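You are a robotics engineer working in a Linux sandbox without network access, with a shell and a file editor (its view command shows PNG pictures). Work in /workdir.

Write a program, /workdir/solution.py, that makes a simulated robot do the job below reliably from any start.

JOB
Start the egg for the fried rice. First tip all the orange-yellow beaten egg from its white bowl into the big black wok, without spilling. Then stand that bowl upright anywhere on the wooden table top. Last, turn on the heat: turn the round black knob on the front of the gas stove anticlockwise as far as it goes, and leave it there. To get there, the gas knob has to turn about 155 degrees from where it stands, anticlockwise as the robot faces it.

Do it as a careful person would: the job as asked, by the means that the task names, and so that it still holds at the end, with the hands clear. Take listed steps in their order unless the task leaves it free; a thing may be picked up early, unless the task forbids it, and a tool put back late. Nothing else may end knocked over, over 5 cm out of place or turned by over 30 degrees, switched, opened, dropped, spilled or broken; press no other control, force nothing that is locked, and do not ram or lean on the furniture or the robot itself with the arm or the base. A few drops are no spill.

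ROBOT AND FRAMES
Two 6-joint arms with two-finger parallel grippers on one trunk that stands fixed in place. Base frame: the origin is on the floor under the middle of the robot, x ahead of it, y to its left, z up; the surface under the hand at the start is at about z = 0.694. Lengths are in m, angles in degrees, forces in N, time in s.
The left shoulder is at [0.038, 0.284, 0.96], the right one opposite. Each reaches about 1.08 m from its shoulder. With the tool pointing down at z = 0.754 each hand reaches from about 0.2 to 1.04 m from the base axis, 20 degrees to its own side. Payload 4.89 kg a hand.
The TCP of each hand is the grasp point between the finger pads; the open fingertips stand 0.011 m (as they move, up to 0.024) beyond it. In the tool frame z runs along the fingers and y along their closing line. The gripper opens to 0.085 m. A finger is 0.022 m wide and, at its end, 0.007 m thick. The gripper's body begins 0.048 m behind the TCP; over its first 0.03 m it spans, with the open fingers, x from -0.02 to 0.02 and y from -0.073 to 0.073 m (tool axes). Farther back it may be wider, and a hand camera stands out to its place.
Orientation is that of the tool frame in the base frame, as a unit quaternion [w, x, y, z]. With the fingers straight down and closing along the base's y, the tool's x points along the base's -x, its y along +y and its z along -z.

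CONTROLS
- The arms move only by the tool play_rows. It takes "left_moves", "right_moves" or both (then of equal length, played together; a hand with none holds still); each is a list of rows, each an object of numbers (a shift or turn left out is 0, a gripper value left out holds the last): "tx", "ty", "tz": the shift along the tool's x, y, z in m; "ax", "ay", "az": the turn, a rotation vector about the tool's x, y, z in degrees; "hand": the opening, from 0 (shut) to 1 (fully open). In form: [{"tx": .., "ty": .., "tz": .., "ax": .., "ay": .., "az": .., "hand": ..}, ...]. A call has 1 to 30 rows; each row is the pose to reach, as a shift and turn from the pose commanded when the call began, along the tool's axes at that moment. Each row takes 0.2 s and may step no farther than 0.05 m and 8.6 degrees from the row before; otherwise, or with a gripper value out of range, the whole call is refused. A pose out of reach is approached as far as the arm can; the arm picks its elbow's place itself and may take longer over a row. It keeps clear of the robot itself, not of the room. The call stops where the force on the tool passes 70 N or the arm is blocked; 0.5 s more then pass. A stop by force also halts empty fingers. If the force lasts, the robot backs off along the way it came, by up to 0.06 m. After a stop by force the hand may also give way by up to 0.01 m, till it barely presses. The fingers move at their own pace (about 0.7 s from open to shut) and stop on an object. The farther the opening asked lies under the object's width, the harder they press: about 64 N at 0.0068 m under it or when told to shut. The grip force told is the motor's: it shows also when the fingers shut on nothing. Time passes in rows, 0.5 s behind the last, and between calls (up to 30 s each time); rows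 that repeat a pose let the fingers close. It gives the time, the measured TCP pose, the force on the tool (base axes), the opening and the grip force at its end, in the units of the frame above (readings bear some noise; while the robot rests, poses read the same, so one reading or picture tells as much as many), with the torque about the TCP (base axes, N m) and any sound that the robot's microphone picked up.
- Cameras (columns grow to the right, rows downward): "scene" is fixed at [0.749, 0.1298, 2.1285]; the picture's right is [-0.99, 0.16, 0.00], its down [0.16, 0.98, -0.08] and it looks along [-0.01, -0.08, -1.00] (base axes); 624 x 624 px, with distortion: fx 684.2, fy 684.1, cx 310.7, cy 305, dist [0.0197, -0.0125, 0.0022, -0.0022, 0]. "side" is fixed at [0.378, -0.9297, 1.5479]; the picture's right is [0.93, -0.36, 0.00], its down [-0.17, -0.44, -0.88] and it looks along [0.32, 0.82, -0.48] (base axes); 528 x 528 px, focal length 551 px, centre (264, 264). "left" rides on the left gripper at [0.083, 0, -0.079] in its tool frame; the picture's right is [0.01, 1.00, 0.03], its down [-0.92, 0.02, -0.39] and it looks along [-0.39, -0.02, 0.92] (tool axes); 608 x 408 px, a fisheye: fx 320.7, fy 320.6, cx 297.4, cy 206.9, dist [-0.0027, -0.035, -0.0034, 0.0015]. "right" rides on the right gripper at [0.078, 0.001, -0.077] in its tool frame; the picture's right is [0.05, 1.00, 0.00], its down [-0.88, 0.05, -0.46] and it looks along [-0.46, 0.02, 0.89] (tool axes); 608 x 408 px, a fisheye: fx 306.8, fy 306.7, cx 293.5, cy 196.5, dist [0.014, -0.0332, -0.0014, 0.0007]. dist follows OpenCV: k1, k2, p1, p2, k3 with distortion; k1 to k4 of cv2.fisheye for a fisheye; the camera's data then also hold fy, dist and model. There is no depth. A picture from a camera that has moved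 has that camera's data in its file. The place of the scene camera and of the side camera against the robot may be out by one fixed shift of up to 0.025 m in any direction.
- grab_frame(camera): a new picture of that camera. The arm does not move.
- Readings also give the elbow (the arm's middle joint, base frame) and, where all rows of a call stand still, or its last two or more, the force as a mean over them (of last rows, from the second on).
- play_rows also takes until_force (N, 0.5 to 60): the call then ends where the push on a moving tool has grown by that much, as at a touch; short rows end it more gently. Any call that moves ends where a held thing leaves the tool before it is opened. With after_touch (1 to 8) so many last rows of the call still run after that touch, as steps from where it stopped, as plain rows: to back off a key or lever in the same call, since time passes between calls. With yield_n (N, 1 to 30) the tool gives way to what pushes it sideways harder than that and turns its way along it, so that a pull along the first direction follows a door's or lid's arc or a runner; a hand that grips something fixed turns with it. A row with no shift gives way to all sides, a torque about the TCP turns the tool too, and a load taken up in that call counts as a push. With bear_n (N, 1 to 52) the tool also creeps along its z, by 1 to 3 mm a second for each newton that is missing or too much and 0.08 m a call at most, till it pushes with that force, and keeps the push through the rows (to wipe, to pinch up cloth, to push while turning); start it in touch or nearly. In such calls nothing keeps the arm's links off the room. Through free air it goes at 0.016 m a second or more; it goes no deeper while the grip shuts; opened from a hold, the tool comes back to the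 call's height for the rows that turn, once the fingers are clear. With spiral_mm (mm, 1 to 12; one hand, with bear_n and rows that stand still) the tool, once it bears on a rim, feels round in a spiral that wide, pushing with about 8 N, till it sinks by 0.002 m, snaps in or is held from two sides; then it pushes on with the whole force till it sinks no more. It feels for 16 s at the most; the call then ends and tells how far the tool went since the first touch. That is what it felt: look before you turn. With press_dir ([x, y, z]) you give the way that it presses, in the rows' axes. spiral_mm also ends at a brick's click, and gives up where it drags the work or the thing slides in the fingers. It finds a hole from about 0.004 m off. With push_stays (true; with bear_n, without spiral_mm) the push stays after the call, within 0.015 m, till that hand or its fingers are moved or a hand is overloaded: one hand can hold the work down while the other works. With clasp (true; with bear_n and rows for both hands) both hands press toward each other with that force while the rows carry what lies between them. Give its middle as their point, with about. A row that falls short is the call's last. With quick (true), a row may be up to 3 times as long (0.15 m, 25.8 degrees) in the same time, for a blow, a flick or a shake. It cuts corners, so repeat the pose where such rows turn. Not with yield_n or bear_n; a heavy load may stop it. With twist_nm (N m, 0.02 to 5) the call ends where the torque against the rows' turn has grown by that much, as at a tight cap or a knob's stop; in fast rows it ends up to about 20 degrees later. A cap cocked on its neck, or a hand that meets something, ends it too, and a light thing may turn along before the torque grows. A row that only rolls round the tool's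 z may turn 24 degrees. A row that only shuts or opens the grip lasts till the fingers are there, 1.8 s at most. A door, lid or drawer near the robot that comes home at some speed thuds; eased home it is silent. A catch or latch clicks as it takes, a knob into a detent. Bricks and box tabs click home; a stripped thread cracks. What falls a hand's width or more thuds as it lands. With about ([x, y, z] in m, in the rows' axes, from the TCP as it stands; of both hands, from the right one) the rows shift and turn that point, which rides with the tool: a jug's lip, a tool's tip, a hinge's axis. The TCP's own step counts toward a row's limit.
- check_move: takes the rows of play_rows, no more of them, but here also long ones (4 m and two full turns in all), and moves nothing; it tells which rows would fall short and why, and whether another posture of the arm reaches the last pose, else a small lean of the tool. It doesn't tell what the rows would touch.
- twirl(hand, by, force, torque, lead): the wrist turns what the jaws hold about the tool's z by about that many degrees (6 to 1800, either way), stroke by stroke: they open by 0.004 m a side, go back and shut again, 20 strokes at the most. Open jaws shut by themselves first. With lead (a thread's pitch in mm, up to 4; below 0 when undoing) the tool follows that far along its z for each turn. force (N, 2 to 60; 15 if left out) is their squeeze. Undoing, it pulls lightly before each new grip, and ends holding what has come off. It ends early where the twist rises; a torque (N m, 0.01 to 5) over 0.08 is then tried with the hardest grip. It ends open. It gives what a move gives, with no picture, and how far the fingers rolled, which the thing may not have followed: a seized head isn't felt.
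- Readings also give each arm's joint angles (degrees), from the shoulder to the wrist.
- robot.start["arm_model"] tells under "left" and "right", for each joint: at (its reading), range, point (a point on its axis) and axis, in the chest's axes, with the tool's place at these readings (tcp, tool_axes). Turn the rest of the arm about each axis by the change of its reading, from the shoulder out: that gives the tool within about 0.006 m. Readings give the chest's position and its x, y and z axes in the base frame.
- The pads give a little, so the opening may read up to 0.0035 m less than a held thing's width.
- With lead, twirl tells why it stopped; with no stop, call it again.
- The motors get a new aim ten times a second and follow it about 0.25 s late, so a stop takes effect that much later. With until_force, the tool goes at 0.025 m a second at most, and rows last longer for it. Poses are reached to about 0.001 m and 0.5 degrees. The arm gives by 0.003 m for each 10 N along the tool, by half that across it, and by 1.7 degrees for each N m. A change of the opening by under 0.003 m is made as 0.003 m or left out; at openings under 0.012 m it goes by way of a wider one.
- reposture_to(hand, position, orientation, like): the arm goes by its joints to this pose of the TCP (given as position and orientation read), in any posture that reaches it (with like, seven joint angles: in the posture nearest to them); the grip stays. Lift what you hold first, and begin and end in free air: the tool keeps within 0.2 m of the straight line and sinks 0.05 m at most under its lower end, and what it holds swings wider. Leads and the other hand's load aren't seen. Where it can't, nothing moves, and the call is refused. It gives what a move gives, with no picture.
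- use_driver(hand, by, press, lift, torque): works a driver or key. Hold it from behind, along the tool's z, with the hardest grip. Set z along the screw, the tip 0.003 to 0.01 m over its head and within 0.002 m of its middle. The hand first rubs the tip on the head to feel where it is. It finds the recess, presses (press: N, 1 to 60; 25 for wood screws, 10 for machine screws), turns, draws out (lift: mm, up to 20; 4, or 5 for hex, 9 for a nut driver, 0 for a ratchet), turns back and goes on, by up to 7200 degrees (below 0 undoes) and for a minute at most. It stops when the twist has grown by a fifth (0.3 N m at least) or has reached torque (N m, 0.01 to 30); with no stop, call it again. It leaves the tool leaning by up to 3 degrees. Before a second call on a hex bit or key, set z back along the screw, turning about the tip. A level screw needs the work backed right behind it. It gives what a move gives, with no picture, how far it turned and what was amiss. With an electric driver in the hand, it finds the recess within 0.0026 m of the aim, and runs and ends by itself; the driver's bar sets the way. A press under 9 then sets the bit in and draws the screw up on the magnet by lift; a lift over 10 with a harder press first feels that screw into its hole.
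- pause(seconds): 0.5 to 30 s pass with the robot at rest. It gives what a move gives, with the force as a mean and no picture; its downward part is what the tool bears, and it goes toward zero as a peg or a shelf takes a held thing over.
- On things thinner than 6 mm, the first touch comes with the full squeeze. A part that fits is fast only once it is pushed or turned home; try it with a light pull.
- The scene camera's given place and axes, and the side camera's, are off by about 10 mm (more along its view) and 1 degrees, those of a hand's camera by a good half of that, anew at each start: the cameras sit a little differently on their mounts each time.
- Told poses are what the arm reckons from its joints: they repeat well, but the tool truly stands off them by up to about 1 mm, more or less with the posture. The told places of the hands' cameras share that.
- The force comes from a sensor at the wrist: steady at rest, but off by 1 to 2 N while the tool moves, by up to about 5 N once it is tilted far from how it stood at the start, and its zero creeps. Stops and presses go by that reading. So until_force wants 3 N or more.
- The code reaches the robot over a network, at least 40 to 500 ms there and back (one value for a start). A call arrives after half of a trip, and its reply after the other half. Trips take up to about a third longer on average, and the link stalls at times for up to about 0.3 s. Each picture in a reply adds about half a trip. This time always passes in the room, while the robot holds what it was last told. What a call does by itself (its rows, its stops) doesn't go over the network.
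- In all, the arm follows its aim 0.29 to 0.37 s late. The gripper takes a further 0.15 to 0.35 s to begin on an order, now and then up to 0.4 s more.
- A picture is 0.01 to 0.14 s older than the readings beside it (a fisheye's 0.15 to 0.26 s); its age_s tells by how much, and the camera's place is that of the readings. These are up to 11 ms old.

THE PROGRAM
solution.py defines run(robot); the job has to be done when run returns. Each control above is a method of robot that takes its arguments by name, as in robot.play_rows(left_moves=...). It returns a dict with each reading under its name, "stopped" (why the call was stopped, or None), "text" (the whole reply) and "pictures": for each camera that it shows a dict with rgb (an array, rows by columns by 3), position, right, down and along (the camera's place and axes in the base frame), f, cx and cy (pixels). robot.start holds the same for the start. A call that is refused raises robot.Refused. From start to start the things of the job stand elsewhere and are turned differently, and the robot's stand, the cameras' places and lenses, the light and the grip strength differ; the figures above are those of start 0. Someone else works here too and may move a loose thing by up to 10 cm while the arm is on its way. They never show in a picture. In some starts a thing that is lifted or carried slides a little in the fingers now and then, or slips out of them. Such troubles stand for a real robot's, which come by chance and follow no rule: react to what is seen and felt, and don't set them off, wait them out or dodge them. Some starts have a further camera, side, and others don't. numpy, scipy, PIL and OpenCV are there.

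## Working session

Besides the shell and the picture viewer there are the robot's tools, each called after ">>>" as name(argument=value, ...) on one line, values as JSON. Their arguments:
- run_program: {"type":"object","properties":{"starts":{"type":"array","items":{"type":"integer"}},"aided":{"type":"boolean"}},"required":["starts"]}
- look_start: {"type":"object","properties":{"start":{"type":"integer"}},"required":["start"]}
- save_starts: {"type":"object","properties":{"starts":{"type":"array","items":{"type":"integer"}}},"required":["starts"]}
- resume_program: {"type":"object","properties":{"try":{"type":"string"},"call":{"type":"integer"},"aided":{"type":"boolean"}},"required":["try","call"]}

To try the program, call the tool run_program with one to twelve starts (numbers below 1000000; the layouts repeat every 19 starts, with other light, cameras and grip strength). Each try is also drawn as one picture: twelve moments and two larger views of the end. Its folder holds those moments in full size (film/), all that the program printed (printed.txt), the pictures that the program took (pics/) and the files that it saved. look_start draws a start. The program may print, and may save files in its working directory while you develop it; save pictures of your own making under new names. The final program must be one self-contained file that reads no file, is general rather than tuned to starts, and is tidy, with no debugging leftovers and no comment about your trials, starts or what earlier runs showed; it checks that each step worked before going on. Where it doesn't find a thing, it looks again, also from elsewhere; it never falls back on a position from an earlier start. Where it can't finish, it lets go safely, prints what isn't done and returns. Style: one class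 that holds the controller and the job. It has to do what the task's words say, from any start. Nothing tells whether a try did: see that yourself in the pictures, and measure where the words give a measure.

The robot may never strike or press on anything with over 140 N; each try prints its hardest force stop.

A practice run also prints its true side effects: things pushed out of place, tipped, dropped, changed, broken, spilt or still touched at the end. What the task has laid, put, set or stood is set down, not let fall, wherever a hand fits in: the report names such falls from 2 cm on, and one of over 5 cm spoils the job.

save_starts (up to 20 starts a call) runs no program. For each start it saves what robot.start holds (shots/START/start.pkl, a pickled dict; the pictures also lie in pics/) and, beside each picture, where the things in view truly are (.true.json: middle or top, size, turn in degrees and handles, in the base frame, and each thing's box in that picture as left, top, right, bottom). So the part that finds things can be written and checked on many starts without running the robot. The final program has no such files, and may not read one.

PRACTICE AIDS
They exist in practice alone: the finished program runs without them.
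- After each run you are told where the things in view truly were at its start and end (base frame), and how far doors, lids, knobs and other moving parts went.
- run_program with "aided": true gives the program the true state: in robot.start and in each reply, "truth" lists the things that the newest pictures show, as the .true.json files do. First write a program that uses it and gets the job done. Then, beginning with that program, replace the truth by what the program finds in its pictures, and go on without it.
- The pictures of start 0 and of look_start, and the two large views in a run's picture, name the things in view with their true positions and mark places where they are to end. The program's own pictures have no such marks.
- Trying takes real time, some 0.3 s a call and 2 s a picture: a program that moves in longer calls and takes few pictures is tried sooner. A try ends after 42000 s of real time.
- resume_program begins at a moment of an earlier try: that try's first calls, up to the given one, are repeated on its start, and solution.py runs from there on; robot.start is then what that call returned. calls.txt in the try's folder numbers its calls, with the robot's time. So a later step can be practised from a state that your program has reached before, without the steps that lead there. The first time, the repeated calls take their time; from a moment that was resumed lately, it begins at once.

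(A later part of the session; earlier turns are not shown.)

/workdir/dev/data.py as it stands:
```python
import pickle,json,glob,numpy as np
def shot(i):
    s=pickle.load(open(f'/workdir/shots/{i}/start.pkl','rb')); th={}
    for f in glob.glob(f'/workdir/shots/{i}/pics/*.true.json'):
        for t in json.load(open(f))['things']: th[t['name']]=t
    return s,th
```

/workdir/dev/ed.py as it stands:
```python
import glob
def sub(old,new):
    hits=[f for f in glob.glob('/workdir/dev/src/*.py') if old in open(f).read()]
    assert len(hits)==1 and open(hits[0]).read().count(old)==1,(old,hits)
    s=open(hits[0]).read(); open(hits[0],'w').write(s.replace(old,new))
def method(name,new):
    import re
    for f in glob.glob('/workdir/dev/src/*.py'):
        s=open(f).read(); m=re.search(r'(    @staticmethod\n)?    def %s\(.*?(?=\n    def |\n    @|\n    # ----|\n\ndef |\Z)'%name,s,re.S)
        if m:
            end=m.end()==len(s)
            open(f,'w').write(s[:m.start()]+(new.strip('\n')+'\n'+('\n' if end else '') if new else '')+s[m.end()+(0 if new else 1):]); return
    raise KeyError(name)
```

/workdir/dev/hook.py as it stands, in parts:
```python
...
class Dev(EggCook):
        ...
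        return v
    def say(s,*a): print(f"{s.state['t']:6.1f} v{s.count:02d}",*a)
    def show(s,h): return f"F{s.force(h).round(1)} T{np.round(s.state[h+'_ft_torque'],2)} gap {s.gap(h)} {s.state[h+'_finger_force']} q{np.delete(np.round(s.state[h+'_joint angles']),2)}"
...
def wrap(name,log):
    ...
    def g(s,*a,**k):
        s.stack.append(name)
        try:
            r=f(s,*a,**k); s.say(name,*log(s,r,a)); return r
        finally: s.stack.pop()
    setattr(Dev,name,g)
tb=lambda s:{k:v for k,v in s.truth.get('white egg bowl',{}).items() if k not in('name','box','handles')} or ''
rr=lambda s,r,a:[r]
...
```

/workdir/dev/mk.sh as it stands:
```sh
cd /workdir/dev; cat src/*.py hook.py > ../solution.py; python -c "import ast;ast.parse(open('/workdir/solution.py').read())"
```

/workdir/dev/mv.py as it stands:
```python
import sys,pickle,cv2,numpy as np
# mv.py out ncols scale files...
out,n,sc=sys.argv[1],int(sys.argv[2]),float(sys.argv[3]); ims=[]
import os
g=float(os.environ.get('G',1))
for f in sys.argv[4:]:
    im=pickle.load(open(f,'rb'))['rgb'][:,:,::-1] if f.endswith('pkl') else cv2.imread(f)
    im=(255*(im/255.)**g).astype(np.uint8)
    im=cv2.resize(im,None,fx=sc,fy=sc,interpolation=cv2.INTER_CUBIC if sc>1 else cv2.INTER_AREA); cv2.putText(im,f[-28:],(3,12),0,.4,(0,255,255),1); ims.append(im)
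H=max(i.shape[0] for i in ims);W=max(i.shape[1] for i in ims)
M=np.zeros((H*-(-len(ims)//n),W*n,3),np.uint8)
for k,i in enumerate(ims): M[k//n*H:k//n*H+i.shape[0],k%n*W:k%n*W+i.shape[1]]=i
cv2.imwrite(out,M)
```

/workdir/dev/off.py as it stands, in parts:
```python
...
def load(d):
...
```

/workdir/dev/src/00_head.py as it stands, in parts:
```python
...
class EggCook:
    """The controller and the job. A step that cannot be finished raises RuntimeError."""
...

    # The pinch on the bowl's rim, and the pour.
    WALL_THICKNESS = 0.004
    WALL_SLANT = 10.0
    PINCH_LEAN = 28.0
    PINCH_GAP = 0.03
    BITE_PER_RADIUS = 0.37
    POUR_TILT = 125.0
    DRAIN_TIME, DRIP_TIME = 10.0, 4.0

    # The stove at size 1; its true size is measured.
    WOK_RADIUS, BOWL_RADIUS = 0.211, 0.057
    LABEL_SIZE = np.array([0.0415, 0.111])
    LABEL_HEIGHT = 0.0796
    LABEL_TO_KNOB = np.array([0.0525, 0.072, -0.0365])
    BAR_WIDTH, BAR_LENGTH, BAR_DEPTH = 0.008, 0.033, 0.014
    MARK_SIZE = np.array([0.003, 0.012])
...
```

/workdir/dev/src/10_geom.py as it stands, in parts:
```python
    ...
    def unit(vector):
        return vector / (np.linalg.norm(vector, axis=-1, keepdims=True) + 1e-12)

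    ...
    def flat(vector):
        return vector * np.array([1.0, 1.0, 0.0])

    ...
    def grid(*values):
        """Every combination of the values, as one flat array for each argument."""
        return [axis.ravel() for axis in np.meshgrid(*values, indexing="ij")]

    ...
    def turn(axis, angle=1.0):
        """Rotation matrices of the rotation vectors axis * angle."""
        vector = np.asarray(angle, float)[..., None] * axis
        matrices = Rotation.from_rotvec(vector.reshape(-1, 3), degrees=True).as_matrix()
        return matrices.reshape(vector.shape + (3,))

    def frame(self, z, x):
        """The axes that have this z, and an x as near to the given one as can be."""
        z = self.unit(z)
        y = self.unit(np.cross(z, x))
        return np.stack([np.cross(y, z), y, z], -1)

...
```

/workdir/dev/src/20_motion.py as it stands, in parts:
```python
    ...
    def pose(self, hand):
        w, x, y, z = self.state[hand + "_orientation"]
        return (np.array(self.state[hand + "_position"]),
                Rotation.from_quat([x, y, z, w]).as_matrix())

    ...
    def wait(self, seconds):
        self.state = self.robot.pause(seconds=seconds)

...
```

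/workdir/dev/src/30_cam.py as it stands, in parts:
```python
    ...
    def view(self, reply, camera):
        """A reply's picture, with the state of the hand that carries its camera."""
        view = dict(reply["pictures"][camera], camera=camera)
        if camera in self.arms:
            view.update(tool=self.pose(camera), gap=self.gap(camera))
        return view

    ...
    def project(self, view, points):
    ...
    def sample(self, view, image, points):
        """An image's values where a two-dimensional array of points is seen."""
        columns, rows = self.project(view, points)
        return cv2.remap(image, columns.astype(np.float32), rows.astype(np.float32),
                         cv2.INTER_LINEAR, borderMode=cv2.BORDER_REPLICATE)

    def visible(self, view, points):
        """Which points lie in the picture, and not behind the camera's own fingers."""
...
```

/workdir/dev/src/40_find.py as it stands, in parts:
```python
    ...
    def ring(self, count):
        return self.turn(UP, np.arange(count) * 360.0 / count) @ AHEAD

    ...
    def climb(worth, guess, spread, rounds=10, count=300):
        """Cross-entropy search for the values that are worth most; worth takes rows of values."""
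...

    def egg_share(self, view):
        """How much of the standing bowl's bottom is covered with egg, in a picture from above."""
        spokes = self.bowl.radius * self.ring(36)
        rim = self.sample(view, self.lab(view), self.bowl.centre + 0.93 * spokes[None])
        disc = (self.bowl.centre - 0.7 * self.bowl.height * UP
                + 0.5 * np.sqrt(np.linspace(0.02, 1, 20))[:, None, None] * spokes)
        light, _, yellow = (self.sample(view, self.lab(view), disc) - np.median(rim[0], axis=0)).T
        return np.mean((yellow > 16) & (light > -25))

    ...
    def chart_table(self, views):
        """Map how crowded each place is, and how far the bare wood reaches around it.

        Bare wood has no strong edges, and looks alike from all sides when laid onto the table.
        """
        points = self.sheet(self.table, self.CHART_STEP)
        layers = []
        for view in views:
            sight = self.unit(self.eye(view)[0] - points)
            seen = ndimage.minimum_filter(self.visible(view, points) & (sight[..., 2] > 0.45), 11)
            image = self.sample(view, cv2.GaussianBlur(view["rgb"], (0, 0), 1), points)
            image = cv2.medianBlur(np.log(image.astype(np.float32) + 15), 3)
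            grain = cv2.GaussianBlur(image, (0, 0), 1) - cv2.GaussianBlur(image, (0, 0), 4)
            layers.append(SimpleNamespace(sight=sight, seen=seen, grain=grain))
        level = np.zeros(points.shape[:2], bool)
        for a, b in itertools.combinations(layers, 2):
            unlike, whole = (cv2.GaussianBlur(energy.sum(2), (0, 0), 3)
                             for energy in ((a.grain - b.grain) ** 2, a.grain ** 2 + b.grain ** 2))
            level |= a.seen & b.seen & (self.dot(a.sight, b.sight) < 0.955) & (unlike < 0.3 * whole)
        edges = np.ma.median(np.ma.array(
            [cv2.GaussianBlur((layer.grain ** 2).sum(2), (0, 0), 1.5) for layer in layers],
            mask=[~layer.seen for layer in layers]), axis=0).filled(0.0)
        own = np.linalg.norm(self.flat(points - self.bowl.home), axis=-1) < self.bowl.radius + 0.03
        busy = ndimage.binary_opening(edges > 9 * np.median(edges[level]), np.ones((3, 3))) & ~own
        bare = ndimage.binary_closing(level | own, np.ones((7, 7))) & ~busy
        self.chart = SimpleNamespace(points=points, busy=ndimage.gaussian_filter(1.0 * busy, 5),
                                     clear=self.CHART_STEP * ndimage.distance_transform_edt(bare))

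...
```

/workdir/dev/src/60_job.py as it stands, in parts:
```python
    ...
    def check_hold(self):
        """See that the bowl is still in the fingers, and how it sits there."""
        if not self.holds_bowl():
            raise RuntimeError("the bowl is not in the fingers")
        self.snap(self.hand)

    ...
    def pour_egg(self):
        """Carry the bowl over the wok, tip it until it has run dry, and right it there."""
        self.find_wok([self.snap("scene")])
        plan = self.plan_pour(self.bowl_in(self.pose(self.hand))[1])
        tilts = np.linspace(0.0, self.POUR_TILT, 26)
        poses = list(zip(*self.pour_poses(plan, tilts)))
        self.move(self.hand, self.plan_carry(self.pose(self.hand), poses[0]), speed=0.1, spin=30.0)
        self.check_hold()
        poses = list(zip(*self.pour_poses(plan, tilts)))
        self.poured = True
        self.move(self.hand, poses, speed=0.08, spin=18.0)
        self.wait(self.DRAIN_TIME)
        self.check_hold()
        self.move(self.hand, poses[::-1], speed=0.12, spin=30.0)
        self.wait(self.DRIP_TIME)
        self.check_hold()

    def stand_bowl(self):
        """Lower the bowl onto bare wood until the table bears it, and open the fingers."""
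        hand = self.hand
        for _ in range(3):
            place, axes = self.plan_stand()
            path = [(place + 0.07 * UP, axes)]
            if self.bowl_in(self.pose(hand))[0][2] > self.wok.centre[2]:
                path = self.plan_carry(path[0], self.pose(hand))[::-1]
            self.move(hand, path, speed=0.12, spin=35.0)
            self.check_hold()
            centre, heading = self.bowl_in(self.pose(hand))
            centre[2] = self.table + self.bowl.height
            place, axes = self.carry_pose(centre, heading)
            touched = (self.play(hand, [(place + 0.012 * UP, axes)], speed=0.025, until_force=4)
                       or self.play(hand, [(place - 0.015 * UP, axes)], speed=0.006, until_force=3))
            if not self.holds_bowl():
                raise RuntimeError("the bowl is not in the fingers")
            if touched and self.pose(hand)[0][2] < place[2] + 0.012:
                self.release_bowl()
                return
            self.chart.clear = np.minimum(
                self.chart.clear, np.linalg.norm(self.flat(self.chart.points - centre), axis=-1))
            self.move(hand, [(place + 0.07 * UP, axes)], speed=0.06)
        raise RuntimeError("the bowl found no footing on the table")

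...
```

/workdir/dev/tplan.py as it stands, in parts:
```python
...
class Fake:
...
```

>>> resume_program(try="011_start5", call=42)

```text
start 5: the program ran to its end; ended at 142 s after 24 calls; force stops 0; side effects: egg bowl tipped; egg bowl is still touched; picture: runs/013_start5/film.png
truly, at the start (base frame, m): white egg bowl middle [0.425, 0.451, 0.843], turned -120.0 degrees; wok middle [0.854, -0.128, 1.016], turned -93.0 degrees; gas knob middle [0.583, -0.194, 0.86], turned to 0.0 degrees (shut 0.0, open 160.0)
truly, at the end (base frame, m): white egg bowl middle [0.76, -0.053, 1.259], turned 159.0 degrees; wok middle [0.854, -0.128, 1.016], turned -93.0 degrees; gas knob middle [0.583, -0.194, 0.86], turned to 0.0 degrees (shut 0.0, open 160.0); wok spatula middle [1.009, -0.039, 1.046], turned -156.0 degrees; cartridge bay lid middle [0.645, -0.114, 0.901], turned to -0.0 degrees (shut 0.0, open 105.0); cartridge lock slider middle [0.624, -0.01, 0.856], slid to 0.0254 (shut 0.0, open 0.026); gas stove middle [0.797, -0.117, 0.882], turned -93.0 degrees; steel rice bowl middle [0.824, 0.155, 0.857], turned -135.0 degrees
truly, parts that move: gas knob turns from 0 (shut) to 160 (open) degrees: 0 at the start, 0 to 0 on the way, 0 at the end; cartridge bay lid turns from 0 (shut) to 105 (open) degrees: -0 at the start, -0 to -0 on the way, -0 at the end; cartridge lock slider slides from 0 (shut) to 26 (open) mm: 25.8 at the start, 25.4 to 25.8 on the way, 25.4 at the end
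None
 95.3 [0.7421, 0.0115, 1.231] F [3.2, -0.2, 1.2] T [0.23, -0.01, -0.36] gap 0.0067 28.0 q [11.9, 41.0, 0.0, 83.8, 237.9, 58.7, 118.3]
None
 98.7 [0.7424, 0.0114, 1.2313] F [3.0, -0.3, 0.8] T [0.21, -0.04, -0.31] gap 0.0067 28.8 q [11.9, 41.0, 0.0, 83.7, 237.8, 58.7, 118.3]
None
 102.0 [0.742, 0.0118, 1.2316] F [3.5, 0.0, 0.9] T [0.23, -0.04, -0.43] gap 0.0067 28.5 q [11.8, 40.9, 0.0, 83.8, 237.9, 58.7, 118.3]
None
 105.3 [0.7421, 0.0111, 1.2313] F [3.7, -0.5, 0.4] T [0.16, -0.1, -0.39] gap 0.0067 28.9 q [11.9, 41.0, 0.0, 83.7, 237.9, 58.8, 118.3]
None
 112.6 [0.7423, 0.0115, 1.2312] F [3.2, -0.3, 1.0] T [0.24, -0.02, -0.38] gap 0.0067 28.5 q [11.9, 41.0, 0.0, 83.7, 237.9, 58.7, 118.3]
None
 116.8 [0.7423, 0.0114, 1.2303] F [3.2, -0.3, 1.2] T [0.25, -0.03, -0.36] gap 0.0067 28.5 q [11.9, 41.0, 0.0, 83.8, 238.0, 58.7, 118.3]
None
 120.1 [0.7421, 0.0114, 1.2316] F [3.9, -0.5, 0.9] T [0.19, -0.06, -0.37] gap 0.0067 28.3 q [11.9, 41.0, 0.0, 83.7, 238.1, 58.7, 118.3]
 129.5 [0.741, 0.0169, 1.2763] F [3.7, 0.0, 0.0] T [0.13, -0.24, -0.41] gap 0.0067 28.8 q [13.2, 43.0, 0.0, 77.5, 244.0, 64.8, 128.0]
 138.1 [0.7405, 0.0181, 1.2605] F [3.6, 0.4, 0.7] T [0.19, -0.25, -0.33] gap 0.0067 29.1 q [16.0, 50.3, 0.0, 70.9, 254.2, 74.5, 135.7]
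None
 141.4 [0.7403, 0.0183, 1.2609] F [4.3, 0.2, 0.5] T [0.16, -0.34, -0.34] gap 0.0067 28.7 q [16.0, 50.2, 0.0, 70.9, 254.2, 74.5, 135.7]
```

```bash
cd /workdir/dev && ls ../runs | tail -2; python mv.py /tmp/m.png 4 0.7 $(ls -d ../runs/* | tail -1)/v*left.pkl
```

```text
012_start5
013_start5
```

View /tmp/m.png

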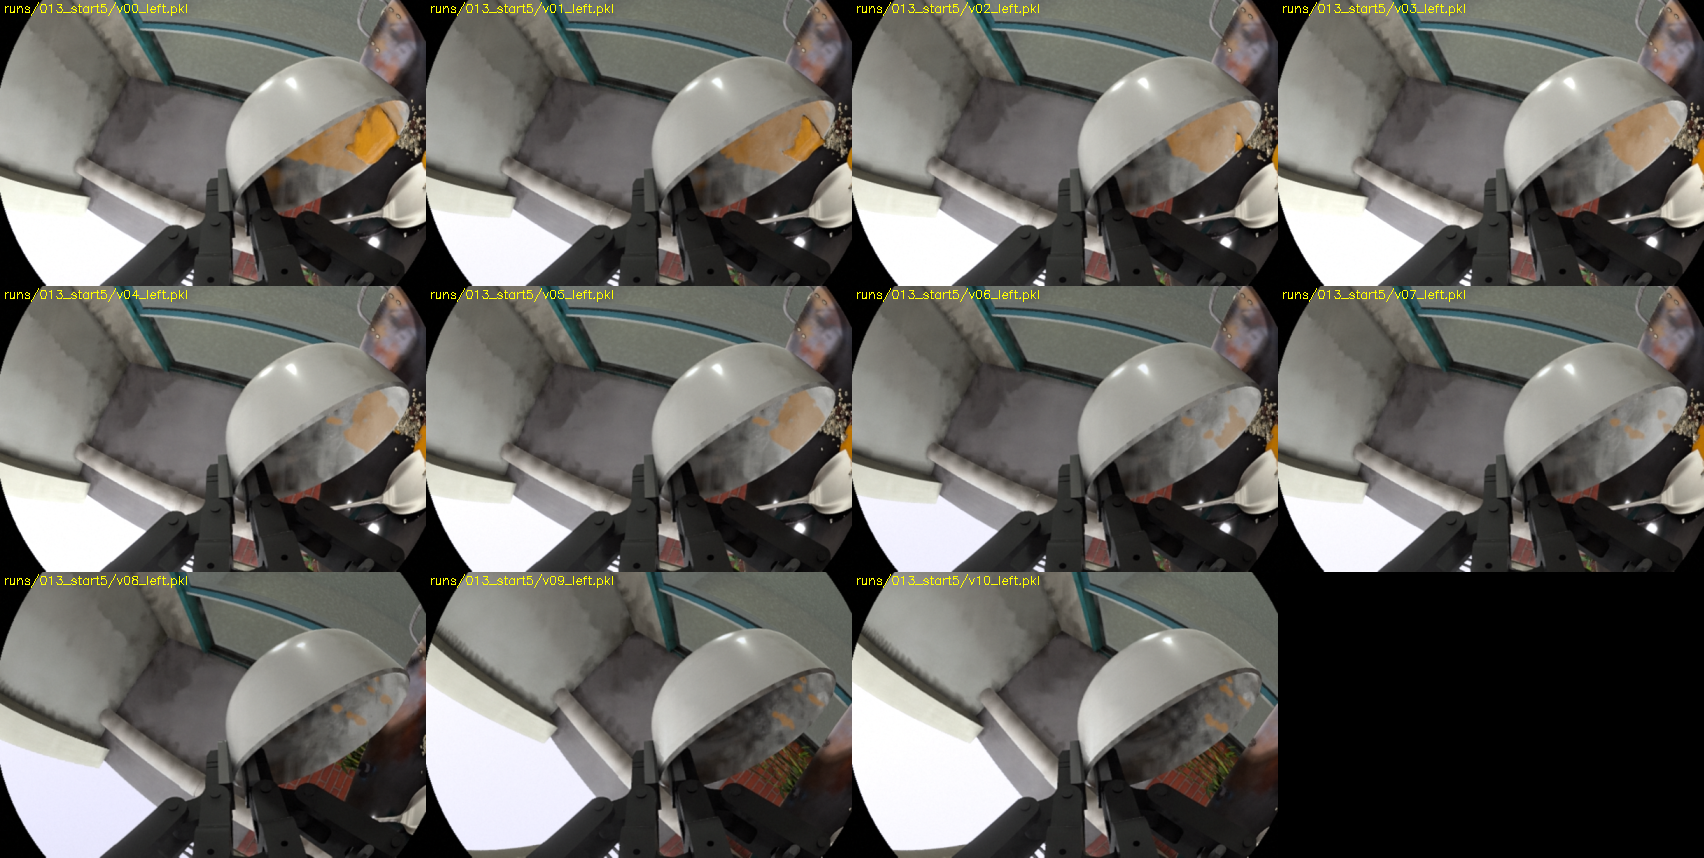

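```bash
cd /workdir/dev && python - <<'E'
from ed import *
sub("DRAIN_TIME, DRIP_TIME = 10.0, 4.0","DRAIN_TIME, DRIP_TIME = 6.0, 3.0\n    SHAKE_STROKE = 0.025")
sub("""        self.wait(self.DRAIN_TIME)
        self.check_hold()
""","""        self.wait(self.DRAIN_TIME)
        self.shake_bowl()
        self.check_hold()
""")
sub('''    def stand_bowl(self):''','''    def shake_bowl(self):
        """Bob the tipped bowl up and down: the last of the egg clings to its lip."""
        stroke = self.SHAKE_STROKE * UP @ self.pose(self.hand)[1]
        rows = [dict(zip(("tx", "ty", "tz"), (share * stroke).tolist())) for share in (1, 0) * 15]
        for _ in range(2):
            self.state = self.robot.play_rows(**{self.hand + "_moves": rows}, quick=True)
            if self.state["stopped"]:
                raise RuntimeError(f"the shaking ended early: {self.state['stopped']}")

    def stand_bowl(self):''')
sub('''        bare = ndimage.binary_closing(level | own, np.ones((7, 7))) & ~busy
''','''        top = ndimage.grey_closing(ndimage.binary_opening(level, np.ones((9, 9))), 51, mode="constant")
        bare = ndimage.binary_closing(level | own & top | (apart < 0.008), np.ones((7, 7))) & ~busy
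''')
sub('''        own = np.linalg.norm(self.flat(points - self.bowl.home), axis=-1) < self.bowl.radius + 0.03
''','''        apart = np.linalg.norm(self.flat(points - self.bowl.home), axis=-1) - self.bowl.radius
        own = apart < 0.03
''')
sub('''    def egg_share(self''','''    def fit_held(self, view):
        """How the bowl sits in the fingers, by its rim: its middle and axis in the tool frame.

        It may have swung about the pads, sagged, or slid along its own axis.
        """
        shade = self.shade(view, 1.0)
        place, axes = view["tool"]
        spokes = self.ring(60) @ self.frame(self.held.axis, AHEAD).T
        rim = self.held.centre + (self.bowl.radius - 0.001) * spokes
        hinges = np.array([LEFT, np.cross(LEFT, self.held.axis), self.held.axis])

        def shifted(values, points):
            turns = self.turn(values[:, :3] @ hinges).swapaxes(1, 2)
            return (points + values[:, 3, None, None] * self.held.axis) @ turns

        def worth(values, band):
            points = place + shifted(values, rim) @ axes.T
            across = band * self.unit(np.cross(np.gradient(points, axis=1), points - self.eye(view)[0]))
            inner, middle, outer = (self.sample(view, shade, points + side * across)
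                                    for side in (-1, 0, 1))
            steps = ndimage.uniform_filter1d([inner - middle, middle - outer], 5, mode="wrap")
            return (np.tanh(np.abs(steps).sum(0) / 0.3) * self.visible(view, points)).mean(1)

        tries = np.column_stack(self.grid(np.arange(-36, 37, 3.0), np.arange(-15, 16, 3.0), (0,),
                                          np.arange(-0.015, 0.01, 0.003)))
        values = tries[np.argmax(worth(tries, 0.002))]
        values, score = self.climb(lambda values: worth(values, 0.001), values, [2, 2, 2, 0.002])
        self.dbg = values, worth(0 * values[None], 0.001)
        return (shifted(values[None], self.held.centre)[0, 0],
                self.turn(values[:3] @ hinges) @ self.held.axis, score)

    def egg_share(self''')
E
cat > rec.py <<'E'
from tplan import *
import re,os
np.set_printoptions(suppress=True,linewidth=220,precision=3)
mm=lambda x:np.round(np.array(x)*1000,1)
def views(d): return [dict(pickle.load(open(f,'rb')),file=f) for f in sorted(glob.glob(d+'/v*.pkl'))]
_r=Fake(shot(0)[0])
def cook(v):
    c=EggCook(_r); c.mounts=v['mounts']; c.table=v['table']
    for k,x in v['st'].items(): setattr(c,k,SimpleNamespace(**x) if x else None)
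    return c
def draw(c,v,im,P,col):
    for x,y in zip(*c.project(v,P)): cv2.circle(im,(int(round(x)),int(round(y))),1,col,-1)
def montage(ims,n,sc=1,out='/tmp/m.png'):
    ims=[cv2.resize(i,None,fx=sc,fy=sc,interpolation=cv2.INTER_AREA) for i in ims]; ims+=[0*ims[0]]*(-len(ims)%n)
    cv2.imwrite(out,np.vstack([np.hstack(ims[k:k+n]) for k in range(0,len(ims),n)])[:,:,::-1])
E
cat > t5.py <<'E'
from rec import *
ims=[]; rng=np.random.default_rng(1)
for d in sys.argv[1:]:
    for v in views(d):
        if not v['tag'].endswith('check_hold') or v['camera']!='left': continue
        c=cook(v); t=time.time(); ce,ax,sc=c.fit_held(v); t=time.time()-t; P,R=v['tool']; b=v['truth'].get('white egg bowl'); dbg=c.dbg
        Q=c.turn(LEFT,rng.uniform(-25,25))@c.turn(AHEAD,rng.uniform(-6,6)); c.held=SimpleNamespace(centre=Q@(c.held.centre+rng.uniform(0,.01)*c.held.axis),axis=Q@c.held.axis); c2,a2,s2=c.fit_held(v)
        print(v['file'][8:-9],dbg[0]*[1,1,1,1000],'%.2f (%.2f)'%(sc,dbg[1][0]),'tilt %.1f'%np.degrees(np.arccos((R@ax)[2])),*([b['tilt'],'err',mm(P+R@(ce-ax*c.bowl.height/2)-b['centre'])] if b else []),'| pert',mm(c2-ce),'%.1f %.2f'%(np.degrees(np.linalg.norm(a2-ax)),s2))
        im=v['rgb'].copy(); draw(c,v,im,P+(ce+c.bowl.radius*c.ring(40)@c.frame(ax,AHEAD).T)@R.T,(0,255,0)); ims.append(im[60:,230:])
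print(t); montage(ims[:36],6,.8)
E
OMP_NUM_THREADS=1 python t5.py ../runs/011*
```

```text
011_start0/v15 [ 0.378  0.416  0.836 -0.327] 0.55 (0.54) tilt 0.6 0 err [-0.1  1.2  0. ] | pert [ 6.1 -4.1  8.2] 27.6 0.56
011_start0/v16 [ 19.459  -6.711   0.387 -10.293] 0.53 (0.37) tilt 20.6 2 err [-18.2   4.3 -14.4] | pert [-0.1 -0.   0.2] 0.1 0.53
011_start0/v18 [ 20.682  -4.479   2.209 -12.475] 0.56 (0.32) tilt 20.4 1 err [-20.7   5.6 -14.2] | pert [ 2.2  0.  -2.5] 0.7 0.56
011_start0/v19 [19.622 -7.864  2.367 -8.341] 0.48 (0.51) tilt 139.9 126 err [ -7.2 -14.2  19. ] | pert [-18.1   5.   -7.6] 21.3 0.54
011_start0/v20 [ 21.297  -3.573   1.57  -13.728] 0.53 (0.31) tilt 21.1 1 err [-21.2   6.1 -14.4] | pert [ 0.7 -0.1 -1.6] 1.1 0.53
011_start0/v21 [ 21.766  -4.373  -0.094 -13.089] 0.52 (0.33) tilt 22.1 1 err [-20.2   4.7 -14.1] | pert [-0.   0.   0.1] 0.1 0.52
011_start5/v15 [ 22.069  -8.515   4.532 -11.907] 0.46 (0.39) tilt 23.3 0 err [-23.5 -17.1 -17. ] | pert [-9.1 -1.8 10. ] 0.2 0.48
011_start5/v16 [ 30.32  -19.522  -6.271   5.732] 0.51 (0.34) tilt 35.6 1 err [-13.5 -17.7 -11.6] | pert [-11.1   5.9 -12.9] 35.6 0.41
011_start5/v18 [ 28.133 -11.766   0.195  -4.892] 0.38 (0.29) tilt 29.8 1 err [-26.8  10.  -10.9] | pert [ 2.5 -0.8  2.1] 3.3 0.37
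011_start5/v19 [ 27.943 -18.746  -6.541   6.516] 0.54 (0.37) tilt 138.7 126 err [-14.1  -4.6  16. ] | pert [ -9.8   5.1 -12.3] 32.2 0.47
011_start5/v20 [ 27.149 -14.041   0.186  -1.05 ] 0.43 (0.26) tilt 30.0 1 err [-25.    6.6  -9.8] | pert [ 4.6 -0.9  1.2] 4.3 0.37
011_start5/v21 [ 24.943  -9.95   -0.364 -16.494] 0.42 (0.21) tilt 26.6 2 err [-22.2 -18.1 -21.2] | pert [-6.7  2.5 -5.8] 8.5 0.48
0.10127544403076172
```

View /tmp/m.png

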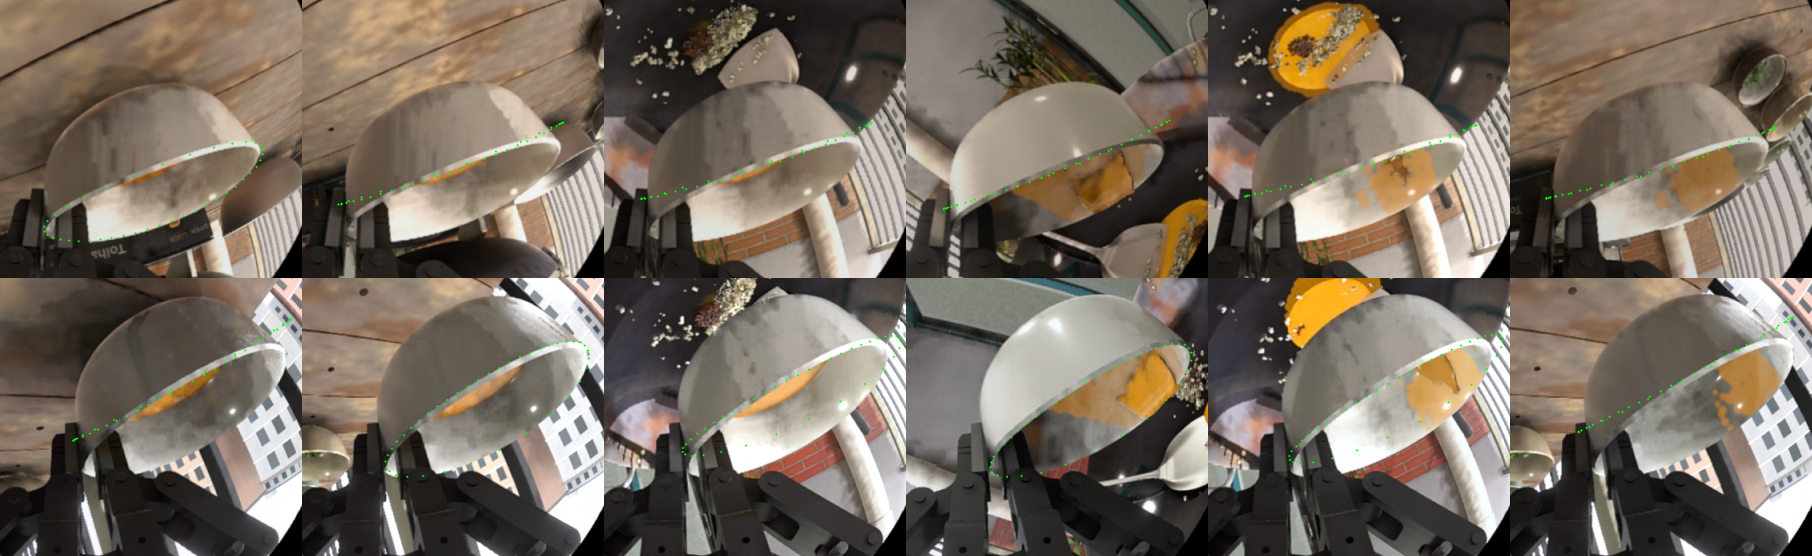

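```bash
cd /workdir/dev && python - <<'E'
s=open('hook.py').read()
s=s.replace('''def say(s,*a): print(f"{s.state['t']:6.1f} v{s.count:02d}",*a)''','''def say(s,*a): print(f"{s.state['t']:6.1f} v{s.count:02d}",*a,file=open('log.txt','a'))''')
s=s.replace("{k:v for k,v in s.truth.get('white egg bowl',{}).items() if k not in('name','box','handles')} or ''","[v for k,v in s.truth.get('white egg bowl',{}).items() if k in('centre','yaw','tilt')] or ''")
s=s.replace("        finally: s.stack.pop()","        except RuntimeError as e: s.say(name,'RAISED',e); raise\n        finally: s.stack.pop()")
open('hook.py','w').write(s)
E
sh mk.sh; df -h /workdir | tail -1
```

```text
/dev/vda        252G  2.2G   80G   3% /
```

>>> run_program(starts=[1,4,6,7,12,13,14,16,18,21,22,28], aided=true)

```text
start 1: the program ran to its end; ended at 228 s after 102 calls; force stops 0; side effects: none; picture: runs/014_start1/film.png
truly, at the start (base frame, m): white egg bowl middle [0.477, 0.446, 0.74], turned 156.0 degrees; wok middle [0.88, -0.041, 0.894], turned -92.0 degrees; gas knob middle [0.638, -0.1, 0.755], turned to 0.0 degrees (shut 0.0, open 160.0)
truly, at the end (base frame, m): white egg bowl middle [0.506, 0.429, 0.74], turned 146.0 degrees; wok middle [0.879, -0.041, 0.894], turned -92.0 degrees; gas knob middle [0.638, -0.1, 0.755], turned to 160.0 degrees (shut 0.0, open 160.0)
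truly, parts that move: gas knob turns from 0 (shut) to 160 (open) degrees: 0 at the start, 0 to 160 on the way, 160 at the end; cartridge bay lid turns from 0 (shut) to 105 (open) degrees: -0 at the start, -0 to -0 on the way, -0 at the end; cartridge lock slider slides from 0 (shut) to 23 (open) mm: 22.9 at the start, 22 to 22.9 on the way, 22 at the end; dial turns from 0 (shut) to 355 (open) degrees: 0 at the start, 0 to 0 on the way, 0 at the end
The egg is in the wok, the bowl stands on the table, and the knob is at its stop.

start 4: the program ran to its end; ended at 179 s after 84 calls; force stops 0; side effects: egg bowl is still touched; picture: runs/014_start4/film.png
truly, at the start (base frame, m): white egg bowl middle [0.488, 0.112, 0.828], turned -177.0 degrees; wok middle [0.907, -0.134, 0.998], turned -95.0 degrees; gas knob middle [0.638, -0.188, 0.845], turned to 0.0 degrees (shut 0.0, open 160.0)
truly, at the end (base frame, m): white egg bowl middle [0.45, 0.143, 0.878], turned -158.0 degrees; wok middle [0.907, -0.134, 0.998], turned -95.0 degrees; gas knob middle [0.638, -0.188, 0.845], turned to 0.0 degrees (shut 0.0, open 160.0); cartridge lock slider middle [0.686, -0.01, 0.841], slid to 0.025 (shut 0.0, open 0.025); brown dish middle [0.664, 0.236, 0.813], turned -105.0 degrees; cartridge bay lid middle [0.702, -0.113, 0.884], turned to -0.0 degrees (shut 0.0, open 105.0); gas cartridge middle [0.702, -0.117, 0.842], turned 175.0 degrees
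truly, parts that move: gas knob turns from 0 (shut) to 160 (open) degrees: 0 at the start, 0 to 0 on the way, 0 at the end; cartridge bay lid turns from 0 (shut) to 105 (open) degrees: -0 at the start, -0 to -0 on the way, -0 at the end; cartridge lock slider slides from 0 (shut) to 25 (open) mm: 25.3 at the start, 25 to 25.3 on the way, 25 at the end; dial turns from 0 (shut) to 355 (open) degrees: 0 at the start, 0 to 0 on the way, 0 at the end
Starting over with the bowl: the bowl found no footing on the table.
Stopped, as the bowl found no footing on the table. Not done: pouring the egg and standing the bowl; turning on the heat.
The hands stay where they are, as the bowl found no footing on the table.

start 6: the program ran to its end; ended at 217 s after 101 calls; force stops 0; side effects: spilled 4 ml or g; something was spilt; picture: runs/014_start6/film.png
truly, at the start (base frame, m): white egg bowl middle [0.553, 0.2, 0.754], turned 105.0 degrees; wok middle [0.905, -0.081, 0.909], turned -93.0 degrees; gas knob middle [0.66, -0.138, 0.769], turned to 0.0 degrees (shut 0.0, open 160.0)
truly, at the end (base frame, m): white egg bowl middle [0.532, 0.183, 0.754], turned 103.0 degrees; wok middle [0.905, -0.081, 0.909], turned -93.0 degrees; gas knob middle [0.661, -0.138, 0.769], turned to 160.0 degrees (shut 0.0, open 160.0)
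truly, parts that move: gas knob turns from 0 (shut) to 160 (open) degrees: 0 at the start, 0 to 160 on the way, 160 at the end; cartridge bay lid turns from 0 (shut) to 105 (open) degrees: -0 at the start, -0 to -0 on the way, -0 at the end; cartridge lock slider slides from 0 (shut) to 23 (open) mm: 23.2 at the start, 23 to 23.2 on the way, 23 at the end; dial turns from 0 (shut) to 355 (open) degrees: 0 at the start, 0 to 0 on the way, 0 at the end
The egg is in the wok, the bowl stands on the table, and the knob is at its stop.

start 7: the program ran to its end; ended at 291 s after 151 calls; force stops 0; side effects: none; picture: runs/014_start7/film.png
truly, at the start (base frame, m): white egg bowl middle [0.417, 0.126, 0.814], turned 104.0 degrees; wok middle [0.895, -0.05, 0.981], turned -91.0 degrees; gas knob middle [0.634, -0.122, 0.83], turned to 0.0 degrees (shut 0.0, open 160.0)
truly, at the end (base frame, m): white egg bowl middle [0.5, 0.149, 0.814], turned 32.0 degrees; wok middle [0.894, -0.05, 0.981], turned -91.0 degrees; gas knob middle [0.634, -0.122, 0.83], turned to 159.6 degrees (shut 0.0, open 160.0)
truly, parts that move: gas knob turns from 0 (shut) to 160 (open) degrees: 0 at the start, 0 to 159.6 on the way, 159.6 at the end; cartridge bay lid turns from 0 (shut) to 105 (open) degrees: -0 at the start, -0 to -0 on the way, -0 at the end; cartridge lock slider slides from 0 (shut) to 25 (open) mm: 25 at the start, 24.6 to 25 on the way, 24.6 at the end; dial turns from 0 (shut) to 355 (open) degrees: 0 at the start, 0 to 0 on the way, 0 at the end
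The egg is in the wok, the bowl stands on the table, and the knob is at its stop.

start 12: the program ran to its end; ended at 234 s after 102 calls; force stops 0; side effects: something was spilt; picture: runs/014_start12/film.png
truly, at the start (base frame, m): white egg bowl middle [0.542, 0.243, 0.729], turned -34.0 degrees; wok middle [0.964, -0.079, 0.88], turned -96.0 degrees; gas knob middle [0.723, -0.123, 0.743], turned to 0.0 degrees (shut 0.0, open 160.0)
truly, at the end (base frame, m): white egg bowl middle [0.569, 0.22, 0.729], turned -43.0 degrees; wok middle [0.974, -0.076, 0.88], turned -95.0 degrees; gas knob middle [0.733, -0.122, 0.743], turned to 160.0 degrees (shut 0.0, open 160.0)
truly, parts that move: gas knob turns from 0 (shut) to 160 (open) degrees: 0 at the start, 0 to 160 on the way, 160 at the end; cartridge bay lid turns from 0 (shut) to 105 (open) degrees: -0 at the start, -0 to -0 on the way, -0 at the end; cartridge lock slider slides from 0 (shut) to 23 (open) mm: 22.6 at the start, 22.6 to 22.6 on the way, 22.6 at the end; dial turns from 0 (shut) to 355 (open) degrees: -0 at the start, -0 to -0 on the way, -0 at the end
The egg is in the wok, the bowl stands on the table, and the knob is at its stop.

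start 13: the program ran to its end; ended at 219 s after 100 calls; force stops 0; side effects: something was spilt; picture: runs/014_start13/film.png
truly, at the start (base frame, m): white egg bowl middle [0.721, 0.153, 0.719], turned -83.0 degrees; wok middle [0.914, -0.153, 0.868], turned -130.0 degrees; gas knob middle [0.695, -0.057, 0.734], turned to 0.0 degrees (shut 0.0, open 160.0)
truly, at the end (base frame, m): white egg bowl middle [0.76, 0.213, 0.719], turned -80.0 degrees; wok middle [0.914, -0.153, 0.868], turned -130.0 degrees; gas knob middle [0.695, -0.057, 0.734], turned to 159.8 degrees (shut 0.0, open 160.0); light switch rocker middle [0.377, -0.593, 1.239], turned to 7.0 degrees (shut -7.0, open 7.0)
truly, parts that move: gas knob turns from 0 (shut) to 160 (open) degrees: 0 at the start, 0 to 159.8 on the way, 159.8 at the end; cartridge bay lid turns from 0 (shut) to 105 (open) degrees: -0 at the start, -0 to -0 on the way, -0 at the end; dial turns from 0 (shut) to 355 (open) degrees: 0 at the start, 0 to 0 on the way, 0 at the end; cartridge lock slider slides from 0 (shut) to 22 (open) mm: 22.1 at the start, 22.1 to 22.1 on the way, 22.1 at the end; light switch rocker turns from -7 (shut) to 7 (open) degrees: 7 at the start, 7 to 7 on the way, 7 at the end
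The egg is in the wok, the bowl stands on the table, and the knob is at its stop.

start 14: the program ran to its end; ended at 231 s after 101 calls; force stops 0; side effects: none; picture: runs/014_start14/film.png
truly, at the start (base frame, m): white egg bowl middle [0.434, 0.2, 0.729], turned 1.0 degrees; wok middle [0.855, 0.01, 0.879], turned -88.0 degrees; gas knob middle [0.626, -0.066, 0.744], turned to 0.0 degrees (shut 0.0, open 160.0)
truly, at the end (base frame, m): white egg bowl middle [0.467, 0.195, 0.729], turned -29.0 degrees; wok middle [0.855, 0.01, 0.879], turned -88.0 degrees; gas knob middle [0.626, -0.066, 0.744], turned to 160.0 degrees (shut 0.0, open 160.0)
truly, parts that move: gas knob turns from 0 (shut) to 160 (open) degrees: 0 at the start, 0 to 160 on the way, 160 at the end; cartridge bay lid turns from 0 (shut) to 105 (open) degrees: -0 at the start, -0 to -0 on the way, -0 at the end; cartridge lock slider slides from 0 (shut) to 22 (open) mm: 22.2 at the start, 22.2 to 22.2 on the way, 22.2 at the end; dial turns from 0 (shut) to 355 (open) degrees: 0 at the start, 0 to 0 on the way, 0 at the end
The egg is in the wok, the bowl stands on the table, and the knob is at its stop.

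start 16: the program ran to its end; ended at 232 s after 102 calls; force stops 0; side effects: none; picture: runs/014_start16/film.png
truly, at the start (base frame, m): white egg bowl middle [0.466, 0.212, 0.743], turned 54.0 degrees; wok middle [0.873, 0.092, 0.896], turned -83.0 degrees; gas knob middle [0.644, -0.004, 0.757], turned to 0.0 degrees (shut 0.0, open 160.0)
truly, at the end (base frame, m): white egg bowl middle [0.479, 0.231, 0.743], turned 50.0 degrees; wok middle [0.873, 0.092, 0.896], turned -83.0 degrees; gas knob middle [0.645, -0.005, 0.757], turned to 160.0 degrees (shut 0.0, open 160.0)
truly, parts that move: gas knob turns from 0 (shut) to 160 (open) degrees: 0 at the start, 0 to 160 on the way, 160 at the end; cartridge bay lid turns from 0 (shut) to 105 (open) degrees: -0 at the start, -0 to -0 on the way, -0 at the end; cartridge lock slider slides from 0 (shut) to 23 (open) mm: 22.9 at the start, 22.5 to 22.9 on the way, 22.5 at the end; dial turns from 0 (shut) to 355 (open) degrees: 0 at the start, 0 to 0 on the way, 0 at the end
The egg is in the wok, the bowl stands on the table, and the knob is at its stop.

start 18: the program ran to its end; ended at 123 s after 75 calls; force stops 0; side effects: none; picture: runs/014_start18/film.png
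truly, at the start (base frame, m): white egg bowl middle [0.439, 0.447, 0.84], turned -95.0 degrees; wok middle [0.904, -0.087, 1.012], turned -96.0 degrees; gas knob middle [0.631, -0.138, 0.857], turned to 0.0 degrees (shut 0.0, open 160.0)
truly, at the end (base frame, m): white egg bowl middle [0.439, 0.447, 0.84], turned -95.0 degrees; wok middle [0.904, -0.087, 1.012], turned -96.0 degrees; gas knob middle [0.631, -0.138, 0.857], turned to 0.0 degrees (shut 0.0, open 160.0)
truly, parts that move: gas knob turns from 0 (shut) to 160 (open) degrees: 0 at the start, 0 to 0 on the way, 0 at the end; cartridge bay lid turns from 0 (shut) to 105 (open) degrees: -0 at the start, -0 to -0 on the way, -0 at the end; cartridge lock slider slides from 0 (shut) to 26 (open) mm: 25.6 at the start, 25.6 to 25.6 on the way, 25.6 at the end; dial turns from 0 (shut) to 355 (open) degrees: 0 at the start, 0 to 0 on the way, 0 at the end
Stopped, as the left arm has no free way. Not done: pouring the egg and standing the bowl; turning on the heat.

start 21: the program ran to its end; ended at 223 s after 102 calls; force stops 0; side effects: none; picture: runs/014_start21/film.png
truly, at the start (base frame, m): white egg bowl middle [0.5, 0.421, 0.726], turned 20.0 degrees; wok middle [0.918, -0.056, 0.876], turned -95.0 degrees; gas knob middle [0.68, -0.104, 0.741], turned to 0.0 degrees (shut 0.0, open 160.0)
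truly, at the end (base frame, m): white egg bowl middle [0.551, 0.396, 0.726], turned 18.0 degrees; wok middle [0.917, -0.056, 0.876], turned -95.0 degrees; gas knob middle [0.68, -0.104, 0.741], turned to 160.0 degrees (shut 0.0, open 160.0)
truly, parts that move: gas knob turns from 0 (shut) to 160 (open) degrees: 0 at the start, 0 to 160 on the way, 160 at the end; cartridge bay lid turns from 0 (shut) to 105 (open) degrees: -0 at the start, -0 to -0 on the way, -0 at the end; cartridge lock slider slides from 0 (shut) to 22 (open) mm: 22.3 at the start, 20.4 to 22.3 on the way, 20.4 at the end; dial turns from 0 (shut) to 355 (open) degrees: 0 at the start, 0 to 0 on the way, 0 at the end
The egg is in the wok, the bowl stands on the table, and the knob is at its stop.

start 22: the program ran to its end; ended at 213 s after 102 calls; force stops 0; side effects: something was spilt; picture: runs/014_start22/film.png
truly, at the start (base frame, m): white egg bowl middle [0.578, 0.399, 0.727], turned 92.0 degrees; wok middle [0.877, -0.115, 0.876], turned -97.0 degrees; gas knob middle [0.639, -0.154, 0.741], turned to 0.0 degrees (shut 0.0, open 160.0)
truly, at the end (base frame, m): white egg bowl middle [0.605, 0.381, 0.727], turned 88.0 degrees; wok middle [0.877, -0.115, 0.876], turned -97.0 degrees; gas knob middle [0.639, -0.153, 0.741], turned to 160.0 degrees (shut 0.0, open 160.0)
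truly, parts that move: gas knob turns from 0 (shut) to 160 (open) degrees: 0 at the start, 0 to 160 on the way, 160 at the end; cartridge bay lid turns from 0 (shut) to 105 (open) degrees: -0 at the start, -0 to -0 on the way, -0 at the end; cartridge lock slider slides from 0 (shut) to 22 (open) mm: 21.8 at the start, 19.8 to 21.8 on the way, 19.8 at the end; dial turns from 0 (shut) to 355 (open) degrees: 0 at the start, 0 to 0 on the way, 0 at the end
The egg is in the wok, the bowl stands on the table, and the knob is at its stop.

start 28: the program ran to its end; ended at 217 s after 101 calls; force stops 0; side effects: none; picture: runs/014_start28/film.png
truly, at the start (base frame, m): white egg bowl middle [0.452, 0.094, 0.742], turned 129.0 degrees; wok middle [0.897, 0.046, 0.893], turned -86.0 degrees; gas knob middle [0.668, -0.038, 0.757], turned to 0.0 degrees (shut 0.0, open 160.0)
truly, at the end (base frame, m): white egg bowl middle [0.499, 0.25, 0.742], turned 121.0 degrees; wok middle [0.897, 0.046, 0.893], turned -86.0 degrees; gas knob middle [0.667, -0.037, 0.757], turned to 160.0 degrees (shut 0.0, open 160.0)
truly, parts that move: gas knob turns from 0 (shut) to 160 (open) degrees: 0 at the start, 0 to 160 on the way, 160 at the end; cartridge bay lid turns from 0 (shut) to 105 (open) degrees: -0 at the start, -0 to -0 on the way, -0 at the end; cartridge lock slider slides from 0 (shut) to 23 (open) mm: 22.5 at the start, 22.4 to 22.5 on the way, 22.4 at the end; dial turns from 0 (shut) to 355 (open) degrees: 0 at the start, 0 to 0 on the way, 0 at the end
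The egg is in the wok, the bowl stands on the table, and the knob is at its stop.
```

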